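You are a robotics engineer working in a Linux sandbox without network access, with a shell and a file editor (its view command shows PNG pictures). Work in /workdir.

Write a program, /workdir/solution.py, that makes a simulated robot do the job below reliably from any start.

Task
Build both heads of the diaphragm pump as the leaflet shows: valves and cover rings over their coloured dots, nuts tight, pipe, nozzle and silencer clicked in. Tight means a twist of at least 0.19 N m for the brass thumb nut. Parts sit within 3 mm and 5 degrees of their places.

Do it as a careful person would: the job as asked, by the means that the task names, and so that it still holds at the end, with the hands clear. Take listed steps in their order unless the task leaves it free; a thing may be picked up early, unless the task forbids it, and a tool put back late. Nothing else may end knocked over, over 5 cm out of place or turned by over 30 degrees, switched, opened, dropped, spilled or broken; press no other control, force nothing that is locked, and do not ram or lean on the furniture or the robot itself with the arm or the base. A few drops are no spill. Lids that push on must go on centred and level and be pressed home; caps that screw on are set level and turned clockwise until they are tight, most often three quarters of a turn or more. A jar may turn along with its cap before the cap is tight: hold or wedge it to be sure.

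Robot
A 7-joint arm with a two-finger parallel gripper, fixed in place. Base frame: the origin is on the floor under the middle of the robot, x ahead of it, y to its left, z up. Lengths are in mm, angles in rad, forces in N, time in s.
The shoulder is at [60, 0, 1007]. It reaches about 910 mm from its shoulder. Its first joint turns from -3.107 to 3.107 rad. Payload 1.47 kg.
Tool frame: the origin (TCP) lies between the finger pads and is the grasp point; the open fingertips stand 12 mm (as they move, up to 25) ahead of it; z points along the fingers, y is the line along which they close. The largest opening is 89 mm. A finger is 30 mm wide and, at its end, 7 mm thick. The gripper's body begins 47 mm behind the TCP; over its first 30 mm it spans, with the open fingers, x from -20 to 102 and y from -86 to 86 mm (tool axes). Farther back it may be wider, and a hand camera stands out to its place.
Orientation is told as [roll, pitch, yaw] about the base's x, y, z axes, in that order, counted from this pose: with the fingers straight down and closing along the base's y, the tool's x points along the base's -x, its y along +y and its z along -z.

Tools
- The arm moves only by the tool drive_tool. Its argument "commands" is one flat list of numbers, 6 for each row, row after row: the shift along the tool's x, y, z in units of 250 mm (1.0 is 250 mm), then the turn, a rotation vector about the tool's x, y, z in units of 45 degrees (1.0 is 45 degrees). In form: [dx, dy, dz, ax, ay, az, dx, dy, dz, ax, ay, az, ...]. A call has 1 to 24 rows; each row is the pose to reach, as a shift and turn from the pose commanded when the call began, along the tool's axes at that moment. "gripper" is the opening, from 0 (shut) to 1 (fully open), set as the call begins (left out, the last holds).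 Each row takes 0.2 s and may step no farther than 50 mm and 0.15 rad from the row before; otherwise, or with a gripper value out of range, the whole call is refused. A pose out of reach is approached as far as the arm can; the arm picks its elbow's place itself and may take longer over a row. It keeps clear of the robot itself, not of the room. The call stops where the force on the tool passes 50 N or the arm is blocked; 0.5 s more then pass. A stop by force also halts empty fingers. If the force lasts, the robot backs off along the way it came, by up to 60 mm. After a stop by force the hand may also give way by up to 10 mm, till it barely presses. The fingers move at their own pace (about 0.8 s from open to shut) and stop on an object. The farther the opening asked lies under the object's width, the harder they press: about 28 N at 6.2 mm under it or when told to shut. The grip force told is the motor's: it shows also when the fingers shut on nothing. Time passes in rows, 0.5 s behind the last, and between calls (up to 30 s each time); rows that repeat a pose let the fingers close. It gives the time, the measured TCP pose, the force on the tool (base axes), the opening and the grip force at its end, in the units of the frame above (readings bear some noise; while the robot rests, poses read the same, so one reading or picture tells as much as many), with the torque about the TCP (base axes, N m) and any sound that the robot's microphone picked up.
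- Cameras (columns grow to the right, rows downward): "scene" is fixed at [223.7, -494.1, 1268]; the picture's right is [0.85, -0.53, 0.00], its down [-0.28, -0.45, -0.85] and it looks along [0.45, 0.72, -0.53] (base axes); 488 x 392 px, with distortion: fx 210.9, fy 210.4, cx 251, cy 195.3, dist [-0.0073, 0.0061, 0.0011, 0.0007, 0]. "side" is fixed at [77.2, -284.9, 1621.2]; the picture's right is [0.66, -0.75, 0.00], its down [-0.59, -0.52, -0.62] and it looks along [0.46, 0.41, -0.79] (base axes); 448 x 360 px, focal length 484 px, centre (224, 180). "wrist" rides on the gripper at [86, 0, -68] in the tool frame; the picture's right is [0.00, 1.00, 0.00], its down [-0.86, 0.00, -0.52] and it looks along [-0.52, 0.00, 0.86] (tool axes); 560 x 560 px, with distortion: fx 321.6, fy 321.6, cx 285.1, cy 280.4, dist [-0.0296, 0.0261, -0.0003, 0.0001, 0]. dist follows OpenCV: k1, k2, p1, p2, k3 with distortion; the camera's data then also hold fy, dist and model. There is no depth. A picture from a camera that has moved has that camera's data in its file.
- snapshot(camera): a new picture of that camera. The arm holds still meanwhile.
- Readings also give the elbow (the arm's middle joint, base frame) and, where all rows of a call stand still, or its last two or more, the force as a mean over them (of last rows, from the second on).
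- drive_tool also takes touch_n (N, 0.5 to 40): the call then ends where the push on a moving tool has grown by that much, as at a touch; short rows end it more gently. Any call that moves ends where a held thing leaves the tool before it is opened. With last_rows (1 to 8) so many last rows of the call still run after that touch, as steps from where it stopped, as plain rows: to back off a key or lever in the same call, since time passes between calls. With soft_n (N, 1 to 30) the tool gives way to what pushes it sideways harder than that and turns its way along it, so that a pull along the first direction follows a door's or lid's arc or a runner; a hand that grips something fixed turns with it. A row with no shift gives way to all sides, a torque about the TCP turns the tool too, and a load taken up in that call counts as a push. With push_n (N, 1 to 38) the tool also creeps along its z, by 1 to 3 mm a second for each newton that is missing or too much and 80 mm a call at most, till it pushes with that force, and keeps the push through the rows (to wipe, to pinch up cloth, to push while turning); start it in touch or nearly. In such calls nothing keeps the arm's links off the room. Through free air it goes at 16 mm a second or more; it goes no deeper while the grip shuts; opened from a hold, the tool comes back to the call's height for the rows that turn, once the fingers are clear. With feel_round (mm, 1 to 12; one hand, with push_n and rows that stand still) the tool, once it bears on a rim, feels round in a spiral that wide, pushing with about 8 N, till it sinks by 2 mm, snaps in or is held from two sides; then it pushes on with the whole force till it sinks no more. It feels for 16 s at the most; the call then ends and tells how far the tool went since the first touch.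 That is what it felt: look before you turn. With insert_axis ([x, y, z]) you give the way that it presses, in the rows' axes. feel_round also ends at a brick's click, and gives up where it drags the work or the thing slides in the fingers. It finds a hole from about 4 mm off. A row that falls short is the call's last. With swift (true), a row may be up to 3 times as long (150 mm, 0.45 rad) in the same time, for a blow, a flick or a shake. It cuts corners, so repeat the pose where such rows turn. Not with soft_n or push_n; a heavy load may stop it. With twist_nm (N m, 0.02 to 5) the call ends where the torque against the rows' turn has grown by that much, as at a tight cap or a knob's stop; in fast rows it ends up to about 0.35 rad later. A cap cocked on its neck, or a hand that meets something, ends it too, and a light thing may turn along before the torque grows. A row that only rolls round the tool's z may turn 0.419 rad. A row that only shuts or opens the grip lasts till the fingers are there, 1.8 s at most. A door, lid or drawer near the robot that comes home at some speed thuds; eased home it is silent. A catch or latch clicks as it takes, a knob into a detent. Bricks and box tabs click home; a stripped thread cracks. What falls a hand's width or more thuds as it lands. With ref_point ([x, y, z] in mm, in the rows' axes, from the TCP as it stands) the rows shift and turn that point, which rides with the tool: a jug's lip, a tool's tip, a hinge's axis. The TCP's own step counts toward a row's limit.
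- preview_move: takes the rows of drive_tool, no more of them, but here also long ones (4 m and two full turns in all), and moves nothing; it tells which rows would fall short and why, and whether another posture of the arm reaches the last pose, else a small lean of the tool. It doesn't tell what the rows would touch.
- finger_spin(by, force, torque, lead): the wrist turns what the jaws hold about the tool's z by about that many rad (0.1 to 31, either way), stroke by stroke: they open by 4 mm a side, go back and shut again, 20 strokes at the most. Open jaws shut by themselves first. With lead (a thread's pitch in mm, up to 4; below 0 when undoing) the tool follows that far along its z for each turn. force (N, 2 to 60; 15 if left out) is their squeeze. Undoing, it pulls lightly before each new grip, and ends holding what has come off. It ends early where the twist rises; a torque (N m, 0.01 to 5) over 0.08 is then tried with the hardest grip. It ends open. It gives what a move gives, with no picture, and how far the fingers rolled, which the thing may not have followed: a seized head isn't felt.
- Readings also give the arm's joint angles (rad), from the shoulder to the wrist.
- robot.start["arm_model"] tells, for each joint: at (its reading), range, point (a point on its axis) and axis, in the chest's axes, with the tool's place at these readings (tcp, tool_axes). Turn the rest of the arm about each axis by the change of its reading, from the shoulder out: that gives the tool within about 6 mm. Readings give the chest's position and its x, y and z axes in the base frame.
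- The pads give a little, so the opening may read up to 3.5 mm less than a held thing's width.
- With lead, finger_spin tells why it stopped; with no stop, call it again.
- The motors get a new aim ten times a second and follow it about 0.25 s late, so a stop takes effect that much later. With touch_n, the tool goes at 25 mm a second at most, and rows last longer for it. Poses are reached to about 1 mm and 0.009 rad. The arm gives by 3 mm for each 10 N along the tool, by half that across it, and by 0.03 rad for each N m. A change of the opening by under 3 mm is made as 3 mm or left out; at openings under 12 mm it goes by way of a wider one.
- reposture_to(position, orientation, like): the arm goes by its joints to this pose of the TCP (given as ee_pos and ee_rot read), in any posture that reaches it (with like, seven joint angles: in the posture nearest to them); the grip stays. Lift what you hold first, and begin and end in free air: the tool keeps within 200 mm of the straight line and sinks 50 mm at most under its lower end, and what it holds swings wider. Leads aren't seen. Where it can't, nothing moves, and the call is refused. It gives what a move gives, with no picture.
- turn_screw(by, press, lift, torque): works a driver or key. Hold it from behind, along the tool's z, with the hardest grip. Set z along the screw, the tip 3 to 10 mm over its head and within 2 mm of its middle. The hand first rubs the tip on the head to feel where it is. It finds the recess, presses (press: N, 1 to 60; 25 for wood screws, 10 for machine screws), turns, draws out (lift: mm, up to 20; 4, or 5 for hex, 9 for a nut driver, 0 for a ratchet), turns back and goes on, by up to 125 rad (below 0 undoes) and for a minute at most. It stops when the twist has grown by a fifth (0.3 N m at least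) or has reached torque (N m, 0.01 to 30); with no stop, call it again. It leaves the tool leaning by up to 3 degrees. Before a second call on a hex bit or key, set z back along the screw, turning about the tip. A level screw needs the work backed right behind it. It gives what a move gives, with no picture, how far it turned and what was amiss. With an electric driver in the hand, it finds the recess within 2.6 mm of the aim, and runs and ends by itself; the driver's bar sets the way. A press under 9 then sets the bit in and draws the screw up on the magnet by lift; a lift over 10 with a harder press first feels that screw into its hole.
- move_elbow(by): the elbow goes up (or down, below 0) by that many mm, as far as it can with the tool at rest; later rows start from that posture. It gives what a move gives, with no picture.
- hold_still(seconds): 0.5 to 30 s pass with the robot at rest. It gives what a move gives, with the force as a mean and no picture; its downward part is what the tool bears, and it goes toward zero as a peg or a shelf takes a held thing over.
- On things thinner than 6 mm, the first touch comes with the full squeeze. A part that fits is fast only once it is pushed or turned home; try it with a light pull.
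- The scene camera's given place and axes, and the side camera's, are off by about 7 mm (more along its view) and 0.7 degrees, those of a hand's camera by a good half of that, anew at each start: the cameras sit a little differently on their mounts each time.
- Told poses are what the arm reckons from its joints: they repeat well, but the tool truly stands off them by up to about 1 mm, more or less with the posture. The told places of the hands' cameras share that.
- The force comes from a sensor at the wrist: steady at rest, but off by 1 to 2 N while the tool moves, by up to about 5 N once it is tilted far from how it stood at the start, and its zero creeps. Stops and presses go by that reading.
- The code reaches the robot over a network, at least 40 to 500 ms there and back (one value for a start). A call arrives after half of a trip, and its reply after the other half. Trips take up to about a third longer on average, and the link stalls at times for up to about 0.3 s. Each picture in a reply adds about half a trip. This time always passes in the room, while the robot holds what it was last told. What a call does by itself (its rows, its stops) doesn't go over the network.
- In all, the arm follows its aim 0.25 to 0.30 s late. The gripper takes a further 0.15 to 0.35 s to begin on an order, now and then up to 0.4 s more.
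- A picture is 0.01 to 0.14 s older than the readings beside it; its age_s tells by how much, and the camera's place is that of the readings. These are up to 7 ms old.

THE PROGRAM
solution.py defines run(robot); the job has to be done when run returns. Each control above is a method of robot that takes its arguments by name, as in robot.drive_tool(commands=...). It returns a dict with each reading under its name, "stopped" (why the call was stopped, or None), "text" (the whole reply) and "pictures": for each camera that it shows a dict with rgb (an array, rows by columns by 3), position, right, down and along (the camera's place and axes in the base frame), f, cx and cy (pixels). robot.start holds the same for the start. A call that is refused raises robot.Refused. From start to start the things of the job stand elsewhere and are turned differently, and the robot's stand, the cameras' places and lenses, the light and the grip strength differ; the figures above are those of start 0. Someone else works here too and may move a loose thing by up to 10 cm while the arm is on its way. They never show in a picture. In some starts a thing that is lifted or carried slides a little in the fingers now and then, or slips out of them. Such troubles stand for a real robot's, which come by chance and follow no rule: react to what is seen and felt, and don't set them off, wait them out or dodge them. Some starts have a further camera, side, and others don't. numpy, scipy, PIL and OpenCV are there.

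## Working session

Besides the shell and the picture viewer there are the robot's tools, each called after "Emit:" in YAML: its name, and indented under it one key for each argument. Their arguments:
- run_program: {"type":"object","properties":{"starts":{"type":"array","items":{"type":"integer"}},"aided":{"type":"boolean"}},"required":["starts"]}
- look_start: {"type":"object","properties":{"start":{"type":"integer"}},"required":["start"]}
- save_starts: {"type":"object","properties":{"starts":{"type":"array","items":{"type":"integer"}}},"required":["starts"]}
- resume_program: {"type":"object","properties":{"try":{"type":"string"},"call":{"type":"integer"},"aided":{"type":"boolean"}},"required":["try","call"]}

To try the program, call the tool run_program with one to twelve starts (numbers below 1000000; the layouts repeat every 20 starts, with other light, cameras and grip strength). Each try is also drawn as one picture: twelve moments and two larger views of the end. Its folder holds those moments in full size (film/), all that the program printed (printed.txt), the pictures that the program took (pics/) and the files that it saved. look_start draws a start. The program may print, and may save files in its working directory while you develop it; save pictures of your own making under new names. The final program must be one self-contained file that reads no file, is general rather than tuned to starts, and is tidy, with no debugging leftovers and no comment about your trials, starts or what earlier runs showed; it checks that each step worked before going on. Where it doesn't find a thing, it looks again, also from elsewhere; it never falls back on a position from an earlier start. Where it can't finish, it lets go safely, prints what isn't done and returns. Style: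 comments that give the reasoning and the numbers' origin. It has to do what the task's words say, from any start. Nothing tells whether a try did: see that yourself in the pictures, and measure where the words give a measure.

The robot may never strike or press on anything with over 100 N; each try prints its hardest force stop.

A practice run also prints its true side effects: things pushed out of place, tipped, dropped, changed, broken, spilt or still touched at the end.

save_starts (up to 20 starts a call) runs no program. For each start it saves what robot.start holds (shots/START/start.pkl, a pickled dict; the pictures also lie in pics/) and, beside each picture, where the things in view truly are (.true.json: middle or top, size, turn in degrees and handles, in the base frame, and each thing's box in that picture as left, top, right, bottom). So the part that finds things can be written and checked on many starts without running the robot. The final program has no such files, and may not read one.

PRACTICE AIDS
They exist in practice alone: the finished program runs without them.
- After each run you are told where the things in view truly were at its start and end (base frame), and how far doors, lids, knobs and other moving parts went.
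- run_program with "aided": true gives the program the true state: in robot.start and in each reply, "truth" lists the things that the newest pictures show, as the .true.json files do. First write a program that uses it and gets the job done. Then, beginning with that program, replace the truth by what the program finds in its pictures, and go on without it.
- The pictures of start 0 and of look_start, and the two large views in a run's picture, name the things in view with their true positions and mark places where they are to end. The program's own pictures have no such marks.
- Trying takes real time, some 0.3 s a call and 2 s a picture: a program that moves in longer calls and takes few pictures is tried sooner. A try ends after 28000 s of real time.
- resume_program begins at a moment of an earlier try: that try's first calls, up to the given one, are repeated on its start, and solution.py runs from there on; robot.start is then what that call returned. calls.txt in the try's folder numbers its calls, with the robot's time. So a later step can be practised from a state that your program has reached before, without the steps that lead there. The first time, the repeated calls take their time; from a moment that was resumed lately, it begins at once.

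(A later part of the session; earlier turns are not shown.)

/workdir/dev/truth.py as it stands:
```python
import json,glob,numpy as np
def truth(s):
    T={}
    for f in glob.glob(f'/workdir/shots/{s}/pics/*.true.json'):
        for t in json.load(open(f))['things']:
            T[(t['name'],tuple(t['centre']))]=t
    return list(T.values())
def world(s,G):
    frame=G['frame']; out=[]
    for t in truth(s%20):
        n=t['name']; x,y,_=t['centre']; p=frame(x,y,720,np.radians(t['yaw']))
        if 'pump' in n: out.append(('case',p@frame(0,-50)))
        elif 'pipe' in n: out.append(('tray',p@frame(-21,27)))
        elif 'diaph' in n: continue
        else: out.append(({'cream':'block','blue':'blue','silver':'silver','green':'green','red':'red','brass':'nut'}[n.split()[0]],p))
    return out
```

Emit:
resume_program:
  try: "028_start218"
  call: 563
  aided: true

```text
start 218: the program ran to its end; ended at 1080 s after 51 calls; force stops 0; side effects: none; picture: runs/029_start218/film.png
truly, at the start (base frame, mm): pump crankcase middle [671.0, 311.0, 784.0], turned -46.0 degrees; black diaphragm middle [474.0, 555.0, 736.0], turned -45.0 degrees; cream valve block middle [664.0, 83.0, 732.0], turned -23.0 degrees; green check valve middle [277.0, 439.0, 730.0], turned 127.0 degrees; red check valve middle [577.0, 379.0, 730.0], turned 68.0 degrees; blue head cover middle [794.0, 38.0, 734.0], turned -45.0 degrees; black diaphragm middle [520.0, 510.0, 736.0], turned -45.0 degrees; cream valve block middle [504.0, 222.0, 732.0], turned 61.0 degrees; green check valve middle [431.0, 286.0, 730.0], turned -118.0 degrees; red check valve middle [243.0, 412.0, 730.0], turned -53.0 degrees; silver head cover middle [816.0, 255.0, 734.0],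 turned -32.0 degrees; brass thumb nut middle [408.0, 346.0, 727.0], turned -57.0 degrees; brass thumb nut middle [292.0, 485.0, 727.0], turned -41.0 degrees; brass thumb nut middle [644.0, 484.0, 727.0], turned -81.0 degrees; brass thumb nut middle [384.0, 567.0, 727.0], turned -122.0 degrees; copper bridge pipe middle [494.0, 457.0, 751.0], turned -45.0 degrees
truly, at the end (base frame, mm): pump crankcase middle [671.0, 311.0, 784.0], turned -46.0 degrees; black diaphragm middle [673.0, 237.0, 785.0], turned -64.0 degrees; cream valve block middle [673.0, 236.0, 798.0], turned -47.0 degrees; green check valve middle [587.0, 326.0, 811.0], turned 16.0 degrees; blue head cover middle [597.0, 316.0, 824.0], turned -47.0 degrees; black diaphragm middle [597.0, 316.0, 785.0], turned -56.0 degrees; cream valve block middle [597.0, 316.0, 798.0], turned 134.0 degrees; green check valve middle [664.0, 247.0, 811.0], turned -111.0 degrees; red check valve middle [682.0, 226.0, 811.0], turned -167.0 degrees; silver head cover middle [809.0, 262.0, 734.0], turned -37.0 degrees; brass thumb nut middle [407.0, 306.0, 727.0], turned -57.0 degrees; brass thumb nut middle [331.0, 485.0, 727.0], turned -41.0 degrees; brass thumb nut middle [644.0, 484.0, 727.0], turned -81.0 degrees; brass thumb nut middle [384.0, 567.0, 727.0], turned -122.0 degrees; copper bridge pipe middle [494.0, 457.0, 751.0], turned -45.0 degrees; green inlet nozzle middle [562.0, 467.0, 747.0], turned -45.0 degrees
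silver before [('silver head cover', None, None)]
 touched [ 0.13 -0.48  0.78] [-0.5 -0.3  0.7]
 pressed [ 0.53 -0.48  0.68] [-0.7 -0.2  2.9]
  moved [ 8.93 -8.18  0.58] [-1.9  1.6  3.7] None
  moved [ 18.23 -17.28   0.78] [-1.8  1.5  4. ] None
  moved [ 27.13 -26.28   0.68] [-1.8  1.5  3.9] None
  moved [ 36.33 -35.58   0.68] [-1.4  1.6  4.2] None
silver after [('silver head cover', None, None)]
nut before [('brass thumb nut', None, None), ('brass thumb nut', None, None), ('brass thumb nut', None, None), ('brass thumb nut', None, None)]
 touched [0.27 0.44 1.01] [ 0.1 -0.4  0.1]
 pressed [0.57 0.14 0.91] [-0.3  0.5  2.3]
  moved [  0.47 -10.16   0.81] [-0.3  1.2  2.2] None
  moved [ -0.03 -19.66   0.81] [-0.6  1.1  3. ] None
  moved [  0.17 -29.76   0.91] [-0.4  0.8  2.5] None
  moved [  0.37 -39.86   0.71] [-0.2  1.2  2.8] None
nut after [('brass thumb nut', None, None), ('brass thumb nut', None, None), ('brass thumb nut', None, None), ('brass thumb nut', None, None)]
nut before [('brass thumb nut', None, None), ('brass thumb nut', None, None), ('brass thumb nut', None, None), ('brass thumb nut', None, None)]
 touched [0.01 0.3  1.41] [-0.2 -0.1  0.5]
 pressed [0.01 0.4  1.41] [-0.1 -0.1  2.5]
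  moved [8.81 0.   1.21] [-1.3  0.   3.6] None
  moved [18.81 -0.6   1.31] [-1.7 -0.5  3.8] None
  moved [28.31 -0.2   1.21] [-1.7  0.   3.3] None
  moved [38.41  0.1   1.11] [-1.7 -0.2  3.3] None
nut after [('brass thumb nut', None, None), ('brass thumb nut', None, None), ('brass thumb nut', None, None), ('brass thumb nut', None, None)]
```

```bash
cd /workdir && cat dev/stuck2.py; cat dev/far1.py; sed -n 1,60p dev/plan3.py
```

```text
import sys; sys.path.insert(0,'/workdir/dev')
from plan4 import *
for a in sys.argv[1:]:
    s,n,seed=map(int,a.split(',')); b,part,lie,room=case(s,n,seed); out=[]
    while len(out)<6 and step(b,out) is True: pass
    print(a,part.kind.name,lie,' '.join(out),flush=True)
import sys,time; sys.path.insert(0,'/workdir/dev')
from plan3 import *
def sample_case(seed):
    rng=np.random.default_rng(seed); s=int(rng.integers(20)); b=load(s); b.loose=[p for p in b.loose if p.pocket is not None and p.kind is not DIAPHRAGM]
    kind=(NUT,RED_VALVE)[int(rng.integers(2))]; b.fitted=sum(b.steps,[])[:13 if kind is NUT else 6]
    L=b.leaflets[0]; F=frame(*L[:2,3],b.z,yaw_of(L))
    for _ in range(3000):
        xy=rng.uniform((-470,-150),(-30,45)); pose=F@frame(*xy); pt=raised(pose,5)[None,:3,3]
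        if xy[1]>-30 and xy[0]>-230: continue
        if radius_of(pose)<850 and clearance(pt,[(TRAY,b.tray)],99)>34 and clearance(pt,[(CASE,b.case)],99)>27 and clearance(pt,[(LEAFLET,L)],99)>30: break
    part=Part(kind,frame(*pose[:3,3])); b.loose.append(part); return s,b,part,xy,pt
if __name__=='__main__':
  t00=time.time()
  for seed in range(int(sys.argv[1]),10000):
    if time.time()-t00>float(sys.argv[2]): break
    t0=time.time(); s,b,part,xy,pt=sample_case(seed); site=b.site_of(part)
    plan=Plan([site]); res=f'up {plan.cost:.0f}'
    if not plan.grip:
        res='NONE'
        for rest,ways in enumerate(ways_to_rest(part.kind)):
            w=best_way(ways,site)
            if w: res=f'hold rest{rest} {site.rate(w[0])[0]:.0f} {np.degrees(tool_angles(site.rate(w[0])[1]@w[0].tool)).round()}'; break
    print(seed,s,part.kind.name[:5],xy.round(),'r',round(radius_of(part.pose)),'tray',round(clearance(pt,[(TRAY,b.tray)],999)),'case',round(clearance(pt,[(CASE,b.case)],999)),'leaf',round(clearance(pt,[(LEAFLET,b.leaflets[0])],999)),res,round(time.time()-t0),flush=True)
import sys,time; sys.path.insert(0,'/workdir/dev')
import off
from off import *
from truth import world
KS={'block':BLOCK,'blue':BLUE_COVER,'silver':SILVER_COVER,'green':GREEN_VALVE,'red':RED_VALVE,'nut':NUT}
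def load(s):
    d=pickle.load(open(f'/workdir/tmp/world{s}.pkl','rb')); b=Bench(); W=world(s,vars(off))
    b.case,b.tray,b.leaflets=d['case'],d['tray'],d['leaflets']
    for p in b.loose: p.pose=b.tray@frame(*p.pocket)
    b.loose+=[Part(KS[n],q) for n,q in W if n in KS]
    corners=[apply(pose,(s*210,0,0))[:2] for pose in b.leaflets for s in SIDES]
    b.work_area=cv2.convexHull(np.float32([pose[:2,3] for _,pose in b.things()]+corners))
    return b
def step(b,out):
    part,plan=None if b.fitted else b.crowded_part(),None
    if part is None: part,plan=b.choose()
    if plan:
        out.append(f'{part.kind.name[:2]}{plan.cost:.0f}'); b.take(part); b.fitted.append(plan.sites[1].seat); return part
    for p in [part]+b.neighbours(part):
        plan=b.plan_aside(p)
        if plan: break
    else:
        t0=time.time(); push=b.plan_push(part)
        if not push: out.append('STUCK '+part.kind.name); return False
        d=(push[1]-push[0])[:2,3]; out.append(f'PUSH{np.linalg.norm(d):.0f} {np.degrees(tool_angles(push[0])[1:]).round()} {time.time()-t0:.0f}s')
        b.leave(part,frame(*(d-3*unit(d)))@part.pose); return True
    g,start,end=plan; l=np.degrees(lean_of(end))
    out.append(f'<{p.kind.name[:2]} {np.degrees(lean_of(start)):.0f}>{l:.0f} p{np.degrees(tool_angles(start@g.tool)[1]):.0f}>')
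    # what the part does when let go
    t={11:0,69:31}.get(round(l),90 if round(l)==101 and not p.kind.below else None)
    if t is not None: end=frame(*apply(end,p.kind.middle)[:2],b.z,np.arctan2(end[0,2],-end[1,2]))@resting(p.kind,tilted(np.radians(t)))
    b.leave(p,end); return True
if __name__=='__main__':
  for s in map(int,sys.argv[1:]):
    t0=time.time(); b=load(s); out=[]; snaps={}
    while b.open_seats() and len(out)<30:
        snaps.setdefault(len(b.fitted),([(p.kind.name,p.pose,p.pocket) for p in b.loose],[sum(b.steps,[]).index(x) for x in b.fitted]))
        if not step(b,out): break
    print(s,' '.join(out),round(time.time()-t0),flush=True)
    pickle.dump(snaps,open(f'/workdir/tmp/states{s}.pkl','wb'))
```

```bash
cd /workdir && ls && ls src dev && wc -l src/*.py && cat dev/build.sh
```

```text
dev
pics
runs
shots
solution.py
src
start0
tmp
dev:
base.py
build.sh
cal1.py
cal2.py
col.py
det.py
det2.py
devhead.py
dims.py
ed.py
exam1.py
exam2.py
exam3.py
exam4.py
exdump.py
far1.py
grips.py
leaf2.py
leaf3.py
map1.py
mos.py
mounts.py
off.py
offs.py
offs2.py
offs3.py
ov.py
plan1.py
plan2.py
plan3.py
plan4.py
prof.py
replay.py
stat.py
stuck.py
stuck2.py
sum.py
surv.py
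surv2.py
surv3.py
surv4.py
t1.py
t10.py
t11.py
t12.py
t13.py
t14.py
t15.py
t16.py
t17.py
t18.py
t19.py
t2.py
t20.py
t21.py
t22.py
t3.py
t4.py
t5.py
t6.py
t7.py
t8.py
t9.py
tmp1.py
truth.py
v.py
vis.py
wall.py
worlds.py
x_drag.py
x_drop.py
x_lay.py
x_near.py
x_torque.py
x_torque2.py

src:
10_geometry.py
20_kit.py
30_vision.py
35_finding.py
40_arm.py
50_planning.py
60_bench.py
70_building.py
   257 src/10_geometry.py
   200 src/20_kit.py
   185 src/30_vision.py
   255 src/35_finding.py
   279 src/40_arm.py
   201 src/50_planning.py
   302 src/60_bench.py
   546 src/70_building.py
  2225 total
#!/bin/bash
# usage: build.sh [extra.py]   (dev build)   |  build.sh final
cd /workdir
if [ "$1" = final ]; then cat src/*.py | grep -v '#DEV$' > solution.py
else cat dev/devhead.py src/*.py $1 > solution.py; fi
python3 -c "import ast;ast.parse(open('solution.py').read())"
```

```bash
cd /workdir && cat src/10_geometry.py src/20_kit.py
```

```text
from functools import cached_property, lru_cache
from itertools import islice, product
from operator import itemgetter

import cv2
import numpy as np
from scipy.spatial.transform import Rotation

PI = np.pi


# ---------------------------------------------------------------------------
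# Poses (4 x 4 matrices; mm and rad)
# ---------------------------------------------------------------------------

def pose_of(position, rotation):
    pose = np.eye(4)
    pose[:3, :3], pose[:3, 3] = rotation, position
    return pose


def frame(x=0.0, y=0.0, z=0.0, yaw=0.0):
    """An upright frame."""
    return pose_of((x, y, z), Rotation.from_euler("z", yaw).as_matrix())


def twist(step):
    """A shift and a rotation vector, six numbers, as a pose."""
    return pose_of(step[:3], Rotation.from_rotvec(step[3:]).as_matrix())


def nudged(pose, step):
    """The pose shifted, and turned about its own origin, by a twist along the base's axes."""
    return pose_of(pose[:3, 3] + step[:3], twist(step)[:3, :3] @ pose[:3, :3])


def tilted(about_x, about_y=0.0):
    return pose_of((0, 0, 0), Rotation.from_euler("xy", [about_x, about_y]).as_matrix())


def inverse(pose):
    return pose_of(-pose[:3, :3].T @ pose[:3, 3], pose[:3, :3].T)


def apply(pose, points):
    return np.asarray(points, float) @ pose[:3, :3].T + pose[:3, 3]


def raised(pose, height):
    return frame(z=height) @ pose


def at_height(pose, z):
    return raised(pose, z - pose[2, 3])


def yaw_of(pose):
    return np.arctan2(pose[1, 0], pose[0, 0])


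def lean_of(pose):
    """The angle between a frame's z and the vertical."""
    return np.arccos(np.clip(pose[2, 2], -1, 1))


def apart(a, b):
    """The level distance between two poses."""
    return np.linalg.norm(a[:2, 3] - b[:2, 3])


def wrap(angle):
    return (angle + PI) % (2 * PI) - PI


def unit(vectors):
    return vectors / np.maximum(np.linalg.norm(vectors, axis=-1, keepdims=True), 1e-9)


# ---------------------------------------------------------------------------
# Shapes: edges to match with a picture, and solids that hide or obstruct
# ---------------------------------------------------------------------------
# An edge is (points, tangents, radius). With a radius it is one side of a
# tube's outline, which moves round the tube with the viewpoint.

def ring(x, y, z, radius):
    count = int(16 + 3.2 * radius)
    angle = (np.arange(count) + 0.5) * 2 * PI / count
    c, s = np.cos(angle), np.sin(angle)
    return [(np.c_[x + radius * c, y + radius * s, np.full(count, z)],
             np.c_[-s, c, 0 * c], np.zeros(count))]


def line(a, b, radius=0.0, spacing=2.5):
    a, b = np.array(a, float), np.array(b, float)
    count = max(3, int(np.linalg.norm(b - a) / spacing))
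    share = (np.arange(count)[:, None] + 0.5) / count
    return [(a + (b - a) * share, np.tile(unit(b - a), (count, 1)), np.full(count, radius))]


def tube(a, b, radius, spacing=1.5):
    return line(a, b, radius, spacing) + line(b, a, radius, spacing)


def rectangle(half_x, half_y, z, corner):
    """The four straight sides of a rectangle with rounded corners."""
    x, y = half_x - corner, half_y - corner
    return [edge for s in (-1, 1)
            for edge in line((-x, s * half_y, z), (x, s * half_y, z))
            + line((s * half_x, -y, z), (s * half_x, y, z))]


def box(low, high):
    return [(False, np.array(low, float), np.array(high, float))]


def post(x, y, bottom, top, radius):
    return [(True, np.array([x - radius, y - radius, bottom], float),
             np.array([x + radius, y + radius, top], float))]


def surface(is_round, low, high, spacing):
    axes = [np.linspace(a, b, int(np.ceil((b - a) / spacing)) + 1) for a, b in zip(low, high)]
    grid = np.stack(np.meshgrid(*axes), axis=-1).reshape(-1, 3)
    grid = grid[np.any((grid == low) | (grid == high), axis=1)]
    if is_round:
        middle = (low + high)[:2] / 2
        out = grid[:, :2] - middle
        grid[:, :2] = middle + unit(out) * np.abs(out).max(axis=1, keepdims=True)
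    return grid


class Shape:
    def __init__(self, edges, solids):
        self.edges = edges
        self.points, self.tangents, self.radii = (
            np.concatenate([edge[i] for edge in edges or ring(0, 0, 0, 0)]) for i in range(3))
        self.solids = solids
        bounds = np.array([corner for _, *corners in solids for corner in corners])
        self.top, self.corners = bounds[:, 2].max(), np.array(list(product(*zip(bounds.min(0), bounds.max(0)))))

    @cached_property
    def skin(self):
        """Points on the solids, 5 mm apart at the most."""
        return np.concatenate([surface(*solid, 5) for solid in self.solids])

    def joined(self, other, offset):
        """This shape with another one added, shifted by offset."""
        return Shape(self.edges + [(other.points + offset, other.tangents, other.radii)],
                     self.solids + [(is_round, low + offset, high + offset) for is_round, low, high in other.solids])

    def outline(self, eye):
        """The edge points as seen from eye (in the shape's own frame)."""
        toward = eye - self.points
        toward -= self.tangents * np.sum(toward * self.tangents, axis=1, keepdims=True)
        sine = self.radii[:, None] / np.linalg.norm(toward, axis=1, keepdims=True)
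        toward = unit(toward)
        across = np.cross(self.tangents, toward) * np.sqrt(np.maximum(1 - sine ** 2, 0))
        return self.points + self.radii[:, None] * (toward * sine + across)

    def hides(self, points, eye, grow):
        """Whether the sight lines from points to eye cross a solid, grown by some mm."""
        ray = eye - points
        ray = np.where(np.abs(ray) < 1e-9, 1e-9, ray)
        hidden = np.zeros(len(points), bool)
        for is_round, low, high in self.solids:
            first, second = (low - grow - points) / ray, (high + grow - points) / ray
            enter = np.minimum(first, second).max(axis=1)
            leave = np.maximum(first, second).min(axis=1)
            if is_round:
                offset = points[:, :2] - (low + high)[:2] / 2
                radius = (high[0] - low[0]) / 2 + grow
                a, b = np.sum(ray[:, :2] ** 2, axis=1), np.sum(offset * ray[:, :2], axis=1)
                root = np.sqrt(np.maximum(b * b - a * (np.sum(offset ** 2, axis=1) - radius ** 2), 0))
                enter, leave = np.maximum(enter, (-b - root) / a), np.minimum(leave, (root - b) / a)
            hidden |= np.minimum(leave, 1) > np.maximum(enter, 0)
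        return hidden

    def distances(self, points, limit):
        """How near the points (in the shape's frame) come to each solid, up to limit; below 0 is inside."""
        least, most = points.min(axis=0) - limit, points.max(axis=0) + limit
        nearest = []
        for is_round, low, high in self.solids:
            if np.all(low < most) and np.all(high > least):
                offset = np.abs(points[points[:, 2] < high[2] + limit] - (low + high) / 2)
                out = offset - (high - low) / 2
                if is_round:
                    out = np.c_[np.hypot(offset[:, 0], offset[:, 1]) - (high - low)[0] / 2, out[:, 2]]
                nearest.append(np.min(np.linalg.norm(np.maximum(out, 0), axis=1) + np.minimum(out.max(axis=1), 0)))
        return [distance for distance in nearest if distance < limit]


def clearances(points, obstacles, limit):
    """The distances under limit between the points and the solids of the (shape, pose) pairs."""
    distances = []
    for shape, pose in obstacles:
        low = points[points[:, 2] < apply(pose, shape.corners)[:, 2].max() + limit]
        distances += shape.distances(apply(inverse(pose), low), limit) if len(low) else []
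    return np.array(distances)


def clearance(points, obstacles, limit):
    return clearances(points, obstacles, limit).min(initial=limit)


def lathe(sections, rings):
    """A turned body about z: sections are (bottom, top, radius), rings its round edges as (z, radius)."""
    sides = [edge for bottom, top, radius in sections if top - bottom > 4
             for edge in tube((0, 0, bottom + 1), (0, 0, top - 1), radius)]
    return Shape(sides + [edge for z, radius in rings for edge in ring(0, 0, z, radius)],
                 [solid for section in sections for solid in post(0, 0, *section)])


def ground(x, y, floor, things):
    """The height of the topmost solid at these places, of things that stand upright on floor."""
    heights = np.full(x.shape, float(floor))
    for shape, pose in things:
        local = apply(inverse(pose), np.stack([x, y, heights], axis=-1))[..., :2]
        for _, low, high in shape.solids if lean_of(pose) < 0.05 else ():
            inside = np.all((local > low[:2]) & (local < high[:2]), axis=-1)
            heights[inside] = np.maximum(heights[inside], pose[2, 3] + high[2])
    return heights


class Pattern:
    """A thing's colours from above, in percent of the bench's, as measured in survey pictures.

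    patches are rounded boxes, painted in order. They are matched at height
    over the bench, on a grid of cell mm, through yaws up to period (0 for a
    round thing). weights are those of brightness, red-green and yellow-blue.
    """

    def __init__(self, patches, height, cell, period, weights=(1, 1, 1), border=8):
        self.patches, self.height, self.cell, self.period = patches, height, cell, period
        self.weights, self.border = weights, border
        self.radius = max(np.hypot(abs(x) + half_x, abs(y) + half_y) + radius
                          for x, y, half_x, half_y, radius, _ in patches)

    def paint(self, x, y):
        """The colours at these places, and which of them lie within the border."""
        colours, window = np.full(x.shape + (3,), 100.0), np.zeros(x.shape, bool)
        for middle_x, middle_y, half_x, half_y, radius, colour in self.patches:
            distance = np.hypot(np.maximum(abs(x - middle_x) - half_x, 0), np.maximum(abs(y - middle_y) - half_y, 0))
            colours[distance <= radius] = colour
            window |= distance <= radius + self.border
        return colours, window


def patch(x, y, half_x, half_y, colour):
    return [(x, y, half_x, half_y, 0, colour)]


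def spot(x, y, radius, colour):
    return [(x, y, 0, 0, radius, colour)]


def shifted(patches, offset):
    return [(x + offset[0], y + offset[1], *rest) for x, y, *rest in patches]


# ---------------------------------------------------------------------------
# The kit. Sizes were measured by fitting these shapes to close pictures.
# ---------------------------------------------------------------------------

BENCH_Z = 720.0                 # first guess; the calibration measures it
DECK = 66.2                     # the crankcase's top face over the bench
STUD_TOP = 128.0
HEAD_X, STUD_Y, PORT_X = 55.0, 35.5, 14.0
BLOCK_H, COVER_H, TRAY_H = 24.0, 28.0, 17.0
SIDES = (-1, 1)

# The crankcase's frame: origin on the bench under the middle of the deck,
# x to the right as one faces the name plate, y toward the motor.
CASE = Shape(
    rectangle(88, 46, DECK, 9)
    + [edge for s in SIDES for radius in (5, 11) for edge in ring(s * HEAD_X, 0, DECK, radius)]
    + [edge for s in SIDES for t in SIDES
       for edge in tube((s * HEAD_X, t * STUD_Y, DECK + 4), (s * HEAD_X, t * STUD_Y, STUD_TOP - 2), 2.8, 3)],
    box((-88, -46, 0), (88, 46, DECK)) + box((-37, 46, 0), (37, 146, 78)) + box((-22, 66, 70), (22, 116, 97))
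    + [solid for s in SIDES for t in SIDES for solid in post(s * HEAD_X, t * STUD_Y, DECK, STUD_TOP, 2.8)])
CASE_PATCHES = (patch(0, 0, 88, 46, (90, 90, 93)) + patch(0, 84, 34, 38, (52, 68, 90))
                + patch(0, 133, 30, 11, (55, 55, 57)) + patch(0, 90, 18, 18, (68, 72, 78))
                + spot(-HEAD_X, 0, 11, (120, 120, 120)) + spot(HEAD_X, 0, 11, (120, 120, 120)))

TRAY = Shape(rectangle(90, 56, TRAY_H, 6), box((-90, -56, 0), (90, 56, TRAY_H)))
TRAY_PATCHES = patch(0, 0, 90, 56, (122, 123, 123))

# The leaflet is only an obstacle: an A3 sheet that leans back at 61 degrees.
# Its pattern is its pale lower margin, with bare bench in front and at both ends.
LEAFLET = Shape([edge for a, b in (((-210, 0), (210, 0)), ((-210, 0), (-210, 297)), ((210, 0), (210, 297)))
                 for edge in line((*a, 0), (*b, 0), spacing=8)], box((-210, 0, -150), (210, 297, 0)))
LEAFLET_LEAN = twist([0, 0, 0, np.radians(61), 0, 0])
LEAFLET_PATTERN = Pattern(patch(0, 0, 290, 16, (100, 100, 100)) + patch(0, 8, 210, 8, (150, 147, 138)),
                          height=5, cell=5, period=2 * PI, border=0)


class Kind:
    """A sort of part. Its origin is the middle of the face that it rests on when fitted.

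    patches are its colours when upright, pattern its looks on the bench, and
    period the turn after which it looks the same (0 if it is round).
    An upright part is gripped across its width, with the fingertips at one of
    the heights tips. A fallen one is gripped at one of the holds: a point, the
    axis along which the fingers close (0 for x, 2 for z) and the width there.
    rests are the tilts about x at which it can be let go so that it stays
    upright, on its side and upside down. marks are points that look red (1)
    or green (-1). A reversible part is the same at both ends.
    """

    def __init__(self, name, shape, patches, pattern, period, width, tips, holds, rests, marks=(), is_reversible=False):
        self.name, self.shape, self.patches, self.pattern, self.period = name, shape, patches, pattern, period
        self.width, self.tips, self.holds, self.rests, self.marks = width, tips, holds, rests, marks
        low, high = shape.skin.min(axis=0), shape.skin.max(axis=0)
        self.below = max(-low[2], 0)            # how far a stem reaches under the origin
        self.middle = (low + high) / 2
        self.radius = np.linalg.norm(shape.skin - self.middle, axis=1).max()
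        self.flip = frame(*self.middle) @ tilted(PI) @ frame(*-self.middle)
        self.is_plate, self.is_reversible = width > 50, is_reversible


# Let go at a slight tilt, a stubby part settles by itself; the valve would topple only at 0.6.
STUBBY_RESTS = ((0, 0.2), (PI / 2, PI / 2 + 0.2), (PI,))


def plate(name, height, rings, patches, period, marks=()):
    """rings are the round edges of its ports and hollows, as (x, z, radius)."""
    corners = [(s * 24, t * 40) for s in SIDES for t in SIDES]
    shape = Shape(rectangle(28, 44, height, 4) + rectangle(28, 44, 0, 4)
                  + [edge for corner in corners for edge in tube((*corner, 3), (*corner, height - 3), 4, 2.5)]
                  + [edge for s in SIDES for z in (0, height) for edge in ring(0, s * STUD_Y, z, 3.5)]
                  + [edge for x, z, radius in rings for edge in ring(x, 0, z, radius)],
                  box((-28, -44, 0), (28, 44, height)))
    holds = ([((0, y, height / 2), 0, 56) for y in (0, -30, 30)]
             + [((x, y, height / 2), 2, height) for x in (-16, 16) for y in (0, -30, 30)])
    return Kind(name, shape, patches, Pattern(patches, height, 3, period), period, 56, (5, 11, height - 8), holds,
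                ((0,), (PI / 2,), (PI,)), marks)


def ports(colour):
    return spot(-PORT_X, 0, 7.5, colour) + spot(PORT_X, 0, 7.5, colour)


def cover(name, colour):
    """Its green ring is on -x, its red ring on +x."""
    patches = (patch(0, 0, 28, 44, colour) + spot(-PORT_X, 0, 12, (80, 135, 100))
               + spot(PORT_X, 0, 12, (165, 90, 95)) + ports(0.7 * np.array(colour)))
    rings = [(s * PORT_X, z, radius) for s in SIDES for z, radius in ((COVER_H, 8), (COVER_H, 12), (0, 8))]
    marks = [(ring(s * PORT_X, 0, COVER_H, 10)[0][0], s) for s in SIDES]
    return plate(name, COVER_H, rings, patches, 2 * PI, marks)


def valve(name, colour):
    """Its shiny top may look white, and the yellow tape may lie under it: only red and green count."""
    rings = [(10 + s * z, radius) for s in SIDES for z, radius in ((10, 3.55), (10, 6.25), (9.1, 7), (0.75, 7))]
    shape = lathe([(0, 0.9, 6.25), (0.9, 19.1, 7), (19.1, 20, 6.25)], rings)
    patches = spot(0, 0, 7.5, colour)
    holds = [((0, 0, z), 0, 14) for z in (10, 5, 14.5, 17)] + [((0, 0, 10), 2, 20)]
    return Kind(name, shape, patches, Pattern(patches, 14, 2, 0, (0.15, 1.3, 0.2)), 0, 14, (12, 14), holds,
                STUBBY_RESTS[:2], [(ring(0, 0, 17, 5.5)[0][0], np.sign(colour[0] - colour[1]))], True)


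def diaphragm():
    """Let go at a tilt of up to 1.4, it drops onto its rim and stem."""
    shape = lathe([(-12, 0, 4), (0, 2, 23), (2, 10.6, 13), (10.6, 11.6, 12.2)],
                  [(-12, 4), (0, 23.1), (2, 23.1), (10.6, 13.1), (11.6, 12.2)])
    black = spot(0, 0, 23, (55, 54, 54))
    return Kind("diaphragm", shape, black + spot(0, 0, 13, (134, 131, 126)), Pattern(black, 10, 3, 0), 0, 26, (3.5,),
                [((0, 0, 7), 0, 26), ((0, 0, 1), 0, 46)], ((0,), (1.2, 1.3), (PI,)))


def nut():
    shape = lathe([(0, 5, 10), (5, 14.9, 12.3)], [(14.9, 3.3), (14.9, 12), (5, 12.3), (0, 10), (0, 3.3)])
    patches = spot(0, 0, 12.5, (152, 125, 67)) + spot(0, 0, 3.5, (90, 75, 45))
    holds = [((0, 0, z), 0, 24.6) for z in (10, 7, 13)] + [((0, 0, 7.5), 2, 15)]
    return Kind("thumb nut", shape, patches, Pattern(patches, 13, 2, 0, (0.5, 1, 1)), 0, 24.6, (4, 7), holds,
                STUBBY_RESTS)


# The pipe, the nozzle and the silencer have the same push-in stem and collar.
# The pipe's collars are chamfered.
STEM_RINGS = [(-12.6, 6.5), (-6.5, 7)]
PLUG = lathe([(-12.6, 0, 7), (0, 8.3, 10)], STEM_RINGS + [(0, 10), (8.3, 10)])
PIPE_PLUG = lathe([(-12.6, 0, 7), (0, 7.2, 10), (7.2, 8.3, 9)], STEM_RINGS + [(0.5, 10), (7.2, 10), (8, 9.15)])


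def pipe():
    """It lies on its collars and its bar, at a tilt of 1.75."""
    shape = Shape(tube((-26, 0, 34.4), (26, 0, 34.4), 5.9), box((-44, -4.2, 30.2), (44, 4.2, 38.6)))
    for s in SIDES:
        leg = Shape(tube((0, 0, 10), (0, 0, 20), 5.9), post(0, 0, 8.3, 34, 5.9))
        shape = shape.joined(PIPE_PLUG.joined(leg, np.zeros(3)), np.array([s * 41, 0, 0]))
    copper = (125, 85, 55)
    lying = patch(0, 20, 47, 6, copper) + patch(-41, -3, 7, 23, copper) + patch(41, -3, 7, 23, copper)
    holds = [((s * 41, 0, 6.5), 0, 20) for s in SIDES] + [((0, 0, 34.4), 2, 11.8)]
    return Kind("pipe", shape, patch(0, 0, 47, 7, copper), Pattern(lying, 10, 3, 2 * PI, (0.15, 1, 1)), PI, 11.8,
                (23.5,), holds, ((0,), (1.75,)))


def nozzle():
    """It lies on its collar and its tip, at a tilt of 1.75."""
    shape = PLUG.joined(lathe([(8.3, 33.5, 5.5)], [(33.5, 3.1)]), np.zeros(3))
    green = (44, 77, 49)
    holds = [((0, 0, 6.5), 0, 20), ((0, 0, 16), 0, 12), ((0, 0, 26), 0, 12), ((0, 0, 10.5), 2, 46)]
    return Kind("nozzle", shape, spot(0, 0, 10, green), Pattern(patch(0, 0, 22, 7, green), 10, 2, PI, (0.15, 1.3, 0.2)),
                0, 12, (10.5,), holds, ((0,), (1.75,)))


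def silencer():
    shape = PLUG.joined(lathe([(9, 42.5, 10.8)], [(42.5, 10.6)]), np.zeros(3))
    holds = [((0, 0, z), 0, 21.6) for z in (15, 25, 35)] + [((0, 0, 15), 2, 55)]
    return Kind("silencer", shape, spot(0, 0, 11, (66, 36, 36)),
                Pattern(patch(0, 0, 26, 10, (110, 55, 55)), 14, 3, PI, (0.15, 1.3, 0.2)),
                0, 22, (20,), holds, ((0,), (PI / 2,), (PI,)))


BLOCK = plate("valve block", BLOCK_H, [(-PORT_X, BLOCK_H, 7.3), (PORT_X, BLOCK_H, 7.3), (0, 0, 24)],
              patch(0, 0, 28, 44, (180, 169, 144)) + ports((113, 105, 88)), PI)
GREEN_VALVE, RED_VALVE = valve("green valve", (70, 118, 80)), valve("red valve", (140, 75, 72))
BLUE_COVER, SILVER_COVER = cover("blue cover", (46, 78, 129)), cover("silver cover", (148, 147, 146))
DIAPHRAGM, NUT, PIPE, NOZZLE, SILENCER = diaphragm(), nut(), pipe(), nozzle(), silencer()
PLUGS = (PIPE, NOZZLE, SILENCER)

# The tray's pockets hold these parts upright by their stems.
POCKETS = [(DIAPHRAGM, -62, 28), (DIAPHRAGM, 2, 28), (NOZZLE, 62, 28), (SILENCER, -62, -27), (PIPE, 21, -27)]


class Seat:
    """Where a part belongs, in the crankcase's frame.

    entry is how far over its seat the part first meets its stud or hole, and
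    rest how far over it stands till it is screwed or pressed home. guides are
    the fitted parts that have its hole (none: the crankcase has it).
    """

    def __init__(self, kind, x, y, z, entry, guides=(), rest=0.0):
        self.kind, self.entry, self.guides, self.rest = kind, entry, guides, rest
        self.offset, self.pose = np.array([x, y, z], float), frame(x, y, z)


def leaflet_steps():
    """The leaflet's steps in order; the seats within a step may be filled in any order.

    The dots on the crankcase read green, red, green, red from the left.
    """
    block_top = DECK + BLOCK_H
    cover_top = block_top + COVER_H
    diaphragms = [Seat(DIAPHRAGM, s * HEAD_X, 0, DECK, DIAPHRAGM.below) for s in SIDES]
    blocks = [Seat(BLOCK, s * HEAD_X, 0, DECK, STUD_TOP - DECK) for s in SIDES]
    valves = [Seat(kind, block.offset[0] + x, 0, block_top - 9.5, 9.5, [block])
              for block in blocks for kind, x in ((GREEN_VALVE, -PORT_X), (RED_VALVE, PORT_X))]
    covers = [Seat(kind, s * HEAD_X, 0, block_top, STUD_TOP - block_top)
              for s, kind in zip(SIDES, (BLUE_COVER, SILVER_COVER))]
    nuts = [Seat(NUT, s * HEAD_X, t * STUD_Y, cover_top, STUD_TOP - cover_top, rest=5.5)
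            for s in SIDES for t in SIDES]
    pipe = [Seat(PIPE, 0, 0, cover_top, PIPE.below, covers, rest=2)]
    ends = [Seat(kind, s * (HEAD_X + PORT_X), 0, cover_top, kind.below, [under], rest)
            for s, kind, under, rest in zip(SIDES, (NOZZLE, SILENCER), covers, (7, 3))]
    return [diaphragms, blocks, valves, covers, nuts, pipe, ends]
```

```bash
cd /workdir && cat src/50_planning.py
```

```text
# ---------------------------------------------------------------------------
# Choosing grips
# ---------------------------------------------------------------------------

HOVER = 25      # mm between the fingertips and a part while the camera looks at it
# The robot's own column, as wide as it looks in the pictures.
COLUMN = (Shape([], post(30, 0, 0, 1100, 110)), np.eye(4))


class Grip:
    """A way to hold a part: tool is the tool's pose in the part's frame, width what the fingers close on."""

    def __init__(self, kind, tool, width, margin, cost, is_upright=False, suits_fitting=False):
        self.kind, self.tool, self.width = kind, tool, width
        self.is_upright, self.suits_fitting = is_upright, suits_fitting
        self.opening, self.release = round(width + 2 * margin), round(width + 6)
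        self.cost = cost + 0.4 * (6 - margin)

    def retreat(self, pose, room):
        """The shift that takes the fingertips room mm clear of the part at pose.

        It goes straight up, or else along the fingers, which may reach under the part.
        """
        tool = pose @ self.tool
        way = np.array([0, 0, 1.0]) if self.is_upright else -tool[:3, 2]
        depth = np.max((apply(pose, self.kind.shape.skin) - apply(tool, (0, 0, tip_reach(self.width)))) @ way)
        return frame(*way * (depth + room))


@lru_cache(maxsize=None)
def upright_grips(kind):
    """The grips from above, the best first. The fingers close along the part's x (the pipe's y).

    The cost rises as the hold gets shallower, more slanted or more off
    centre. Only the plates can be taken off centre or with a roll.
    """
    grips = []
    rolls, alongs = ((0, -0.12, 0.12), (0, -25, 25)) if kind.is_plate else ((0,), (0,))
    yaws = (0,) if kind is PIPE else (PI / 2, -PI / 2) if kind.period == 2 * PI else (PI / 2,)
    pitches = np.arange(-5, 6) * 0.15
    for tips, margin, pitch, roll, along, yaw in product(kind.tips, (6, 3), pitches, rolls, alongs, yaws):
        # A rolled hand keeps its lower finger 2 mm off the bench.
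        height = max(tips, 2 + abs(np.sin(roll)) * (kind.width / 2 + margin + 7))
        # A pitched hand moves sideways till the part is near the fingertips' lower corner.
        shift = along + np.clip(27 * pitch, -8, 8)
        tool = tool_pose((0, 0, height), yaw, pitch, roll) @ frame(shift, 0, -tip_reach(kind.width))
        cost = 0.15 * (height - kind.tips[0]) + 6 * abs(pitch) + 20 * abs(roll) + 0.06 * abs(along)
        # A nut is spun about the tool's axis, so it has to be held square.
        suits_fitting = roll == 0 and along == 0 and abs(pitch) < (0.1 if kind is NUT else 0.2)
        grips.append(Grip(kind, tool, kind.width, margin, cost, True, suits_fitting))
    return sorted(grips, key=lambda grip: grip.cost)


def hold_grips(kind):
    """The grips from all round the holds; the hold lies depth mm up the pad and across mm off its middle."""
    for (point, axis, width), angle in product(kind.holds, np.arange(0, 2 * PI, 0.1)):
        hold = frame(*point) @ tilted(0, PI / 4 * axis) @ tool_pose((0, 0, 0), PI / 2, angle)
        off_centre = np.linalg.norm(point - kind.middle) / kind.radius
        for across, depth, margin in product((0, -5, 5, -8, 8, -11, 11), (3.5, 5, 8, 13), (6, 3)):
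            tool = hold.copy()
            tool[:3, 3] = apply(hold, (across, 0, depth - tip_reach(width)))
            yield Grip(kind, tool, width, margin, 8 + 2 * off_centre + 6 / depth + 0.06 * abs(across))


def lean_cost(tool, width, bench):
    """How awkward the hand's lean is; infinite if its shut fingers or its camera would touch the bench."""
    if tool[2, 2] > -0.3 or abs(tool[2, 1]) > 0.35:
        return np.inf
    lowest = tool[2, 3] + np.min(hand_corners(round(width)) @ tool[2, :3]) - bench
    return 2 * np.arccos(min(-tool[2, 2], 1)) ** 4 + np.exp(1.2 - lowest) if lowest > 1.2 else np.inf


def pose_cost(tool, gap, obstacles, target):
    """How awkward a tool pose is; infinite if it is out of reach or the hand would touch something.

    Everything stands on the bench, so the way straight down to a free pose is free too.
    target is the place that the camera should see from 30 mm higher.
    """
    if not is_easy(tool):
        return np.inf
    room = clearances(arm_points(tool, gap), obstacles, 14)
    if np.any(room < 1):
        return np.inf
    eye = apply(raised(tool, 30), MOUNT[:3, 3])
    hidden = any(shape.hides(apply(inverse(pose), [target]), apply(inverse(pose), eye), 0)[0]
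                 for shape, pose in obstacles)
    joints, stretch = posture(tool)
    return 3 * np.sum(np.exp(-room / 4)) + (joints[6] / 2.7) ** 4 + max(stretch - LONGEST, 0) + 3 * hidden


def passes_part(grip):
    """Whether the hand gets past the part itself, and the fingers then meet only its hold."""
    skin = apply(inverse(grip.tool), grip.kind.shape.skin)
    swept = np.vstack([skin + (0, 0, way) for way in range(0, 60, 6)])
    return grip.is_upright or not (hand_shape(grip.opening).distances(swept, 2)
                                   or hand_shape(round(grip.width + 3)).distances(skin, 0.5))


class Site:
    """A place where the hand takes or leaves a part, with the things round it.

    frames are those of the part that its symmetry makes equal.
    """

    def __init__(self, kind, pose, obstacles, bench, seat=None):
        self.kind, self.pose, self.obstacles, self.bench, self.seat = kind, pose, obstacles, bench, seat
        self.frames = [pose @ frame(yaw=yaw) for yaw in np.arange(0, 2 * PI - 0.01, kind.period or PI / 24)]
        if kind.is_reversible and lean_of(pose) > 0.1:
            self.frames += [turned @ kind.flip for turned in self.frames]
        top = apply(pose, kind.shape.skin)[:, 2].max()
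        self.target = np.r_[apply(pose, kind.middle)[:2], pose[2, 3] + seat.entry - kind.below + 1 if seat else top]
        self.neighbours = [thing for thing in obstacles if clearance(apply(pose, kind.shape.corners), [thing], 50) < 50]
        self.rated = {}

    def cost_of(self, grip, pose):
        tool, gap = pose @ grip.tool, grip.release if self.seat else grip.opening
        cost = lean_cost(tool, grip.width, self.bench)
        # Most grips fail at the fingertips, which are quick to test.
        if cost == np.inf or clearance(apply(tool, fingertip_points(gap)), self.neighbours, 1) < 1:
            return np.inf
        cost += pose_cost(tool, gap, self.obstacles, self.target)
        if cost < np.inf and not grip.is_upright:
            cost += pose_cost(grip.retreat(pose, HOVER) @ tool, gap, self.obstacles, self.target) / 4
        return cost

    def rate(self, grip):
        """The cost of the grip here, and the part's frame in which it costs that."""
        if grip not in self.rated:
            self.rated[grip] = min(((self.cost_of(grip, pose), pose) for pose in self.frames), key=itemgetter(0))
        return self.rated[grip]


def pushing_poses(site, way):
    """Costs and tool poses in which the shut fingers stand just behind the part, to push it along the level way."""
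    kind, foot = site.kind, foot_of(site.kind, site.pose)
    part = [(kind.shape, site.pose)]
    for yaw, pitch, roll in product(np.arange(12) * PI / 6, np.arange(-3, 4) * 0.33, np.arange(-2, 3) * 0.33):
        tool = tool_pose((0, 0, 0), np.arctan2(way[1], way[0]) + yaw, pitch, roll)
        tips = apply(tool, fingertip_points(0))
        lowest = np.r_[tips[tips[:, 2] < tips[:, 2].min() + 4, :2].mean(axis=0), tips[:, 2].min()]
        shift = foot + (0, 0, 2.5) - lowest
        while clearance(tips + shift, part, 2.5) < 2.5:
            shift -= 2 * way
        tool = frame(*shift) @ tool
        if apply(tool, hand_corners(0))[:, 2].min() > foot[2] + 2 and clearance(tips + shift, site.neighbours, 1) == 1:
            cost = 2 * np.arccos(min(-tool[2, 2], 1)) ** 4 + pose_cost(tool, 0, site.obstacles + part, site.target)
            if cost < np.inf:
                yield cost, tool


class Plan:
    """The best upright grip that suits all the sites; poses are the part's frames there."""

    def __init__(self, sites):
        self.sites, self.cost, self.grip, self.poses = sites, np.inf, None, []
        is_fitting = any(site.seat for site in sites)
        for grip in upright_grips(sites[0].kind):
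            if grip.suits_fitting or not is_fitting:
                cost = grip.cost
                for site in sites:
                    cost += site.rate(grip)[0] if cost < self.cost else 0
                if cost < self.cost:
                    self.cost, self.grip, self.poses = cost, grip, [site.rate(grip)[1] for site in sites]


@lru_cache(maxsize=None)
def ways_to_rest(kind):
    """For each of its rests: all (cost, grip, part's frame) to hold it so over the origin of a bare bench."""
    grips, ways = upright_grips(kind) + list(hold_grips(kind)), []
    for tilts in kind.rests:
        rated = []
        for choice, tilt in enumerate(tilts):
            pose = resting(kind, tilted(tilt))
            rated += [(grip.cost + choice + lean_cost(turned @ grip.tool, grip.width, 0), grip, turned)
                      for turned in (pose, pose @ frame(yaw=PI)) for grip in grips]
        ways.append(sorted((way for way in rated if way[0] < np.inf), key=itemgetter(0)))
    return ways


def best_way(ways, site):
    """Of these ways to put a part down, the (grip, frame) that best suits taking it at site, or None."""
    least, best = np.inf, None
    for cost, grip, pose in ways:
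        if cost < least and cost + site.rate(grip)[0] < least and passes_part(grip):
            least, best = cost + site.rate(grip)[0], (grip, pose)
    return best


@lru_cache(maxsize=None)
def turning_grips(kind, rest):
    """The best few grips to turn the part from that rest to the one before it, where nothing is in the way.

    A quarter turn needs the whole range of the hand: it leans about 60 degrees
    with the camera up, and about 30 with the camera down.
    """
    after, before = ways_to_rest(kind)[rest - 1:rest + 1]
    onward = {grip: cost for cost, grip, _ in reversed(after)}
    both = sorted(((cost + onward[grip], grip) for cost, grip, _ in before if grip in onward), key=itemgetter(0))
    return list(islice((grip for _, grip in both if passes_part(grip)), 8))
```

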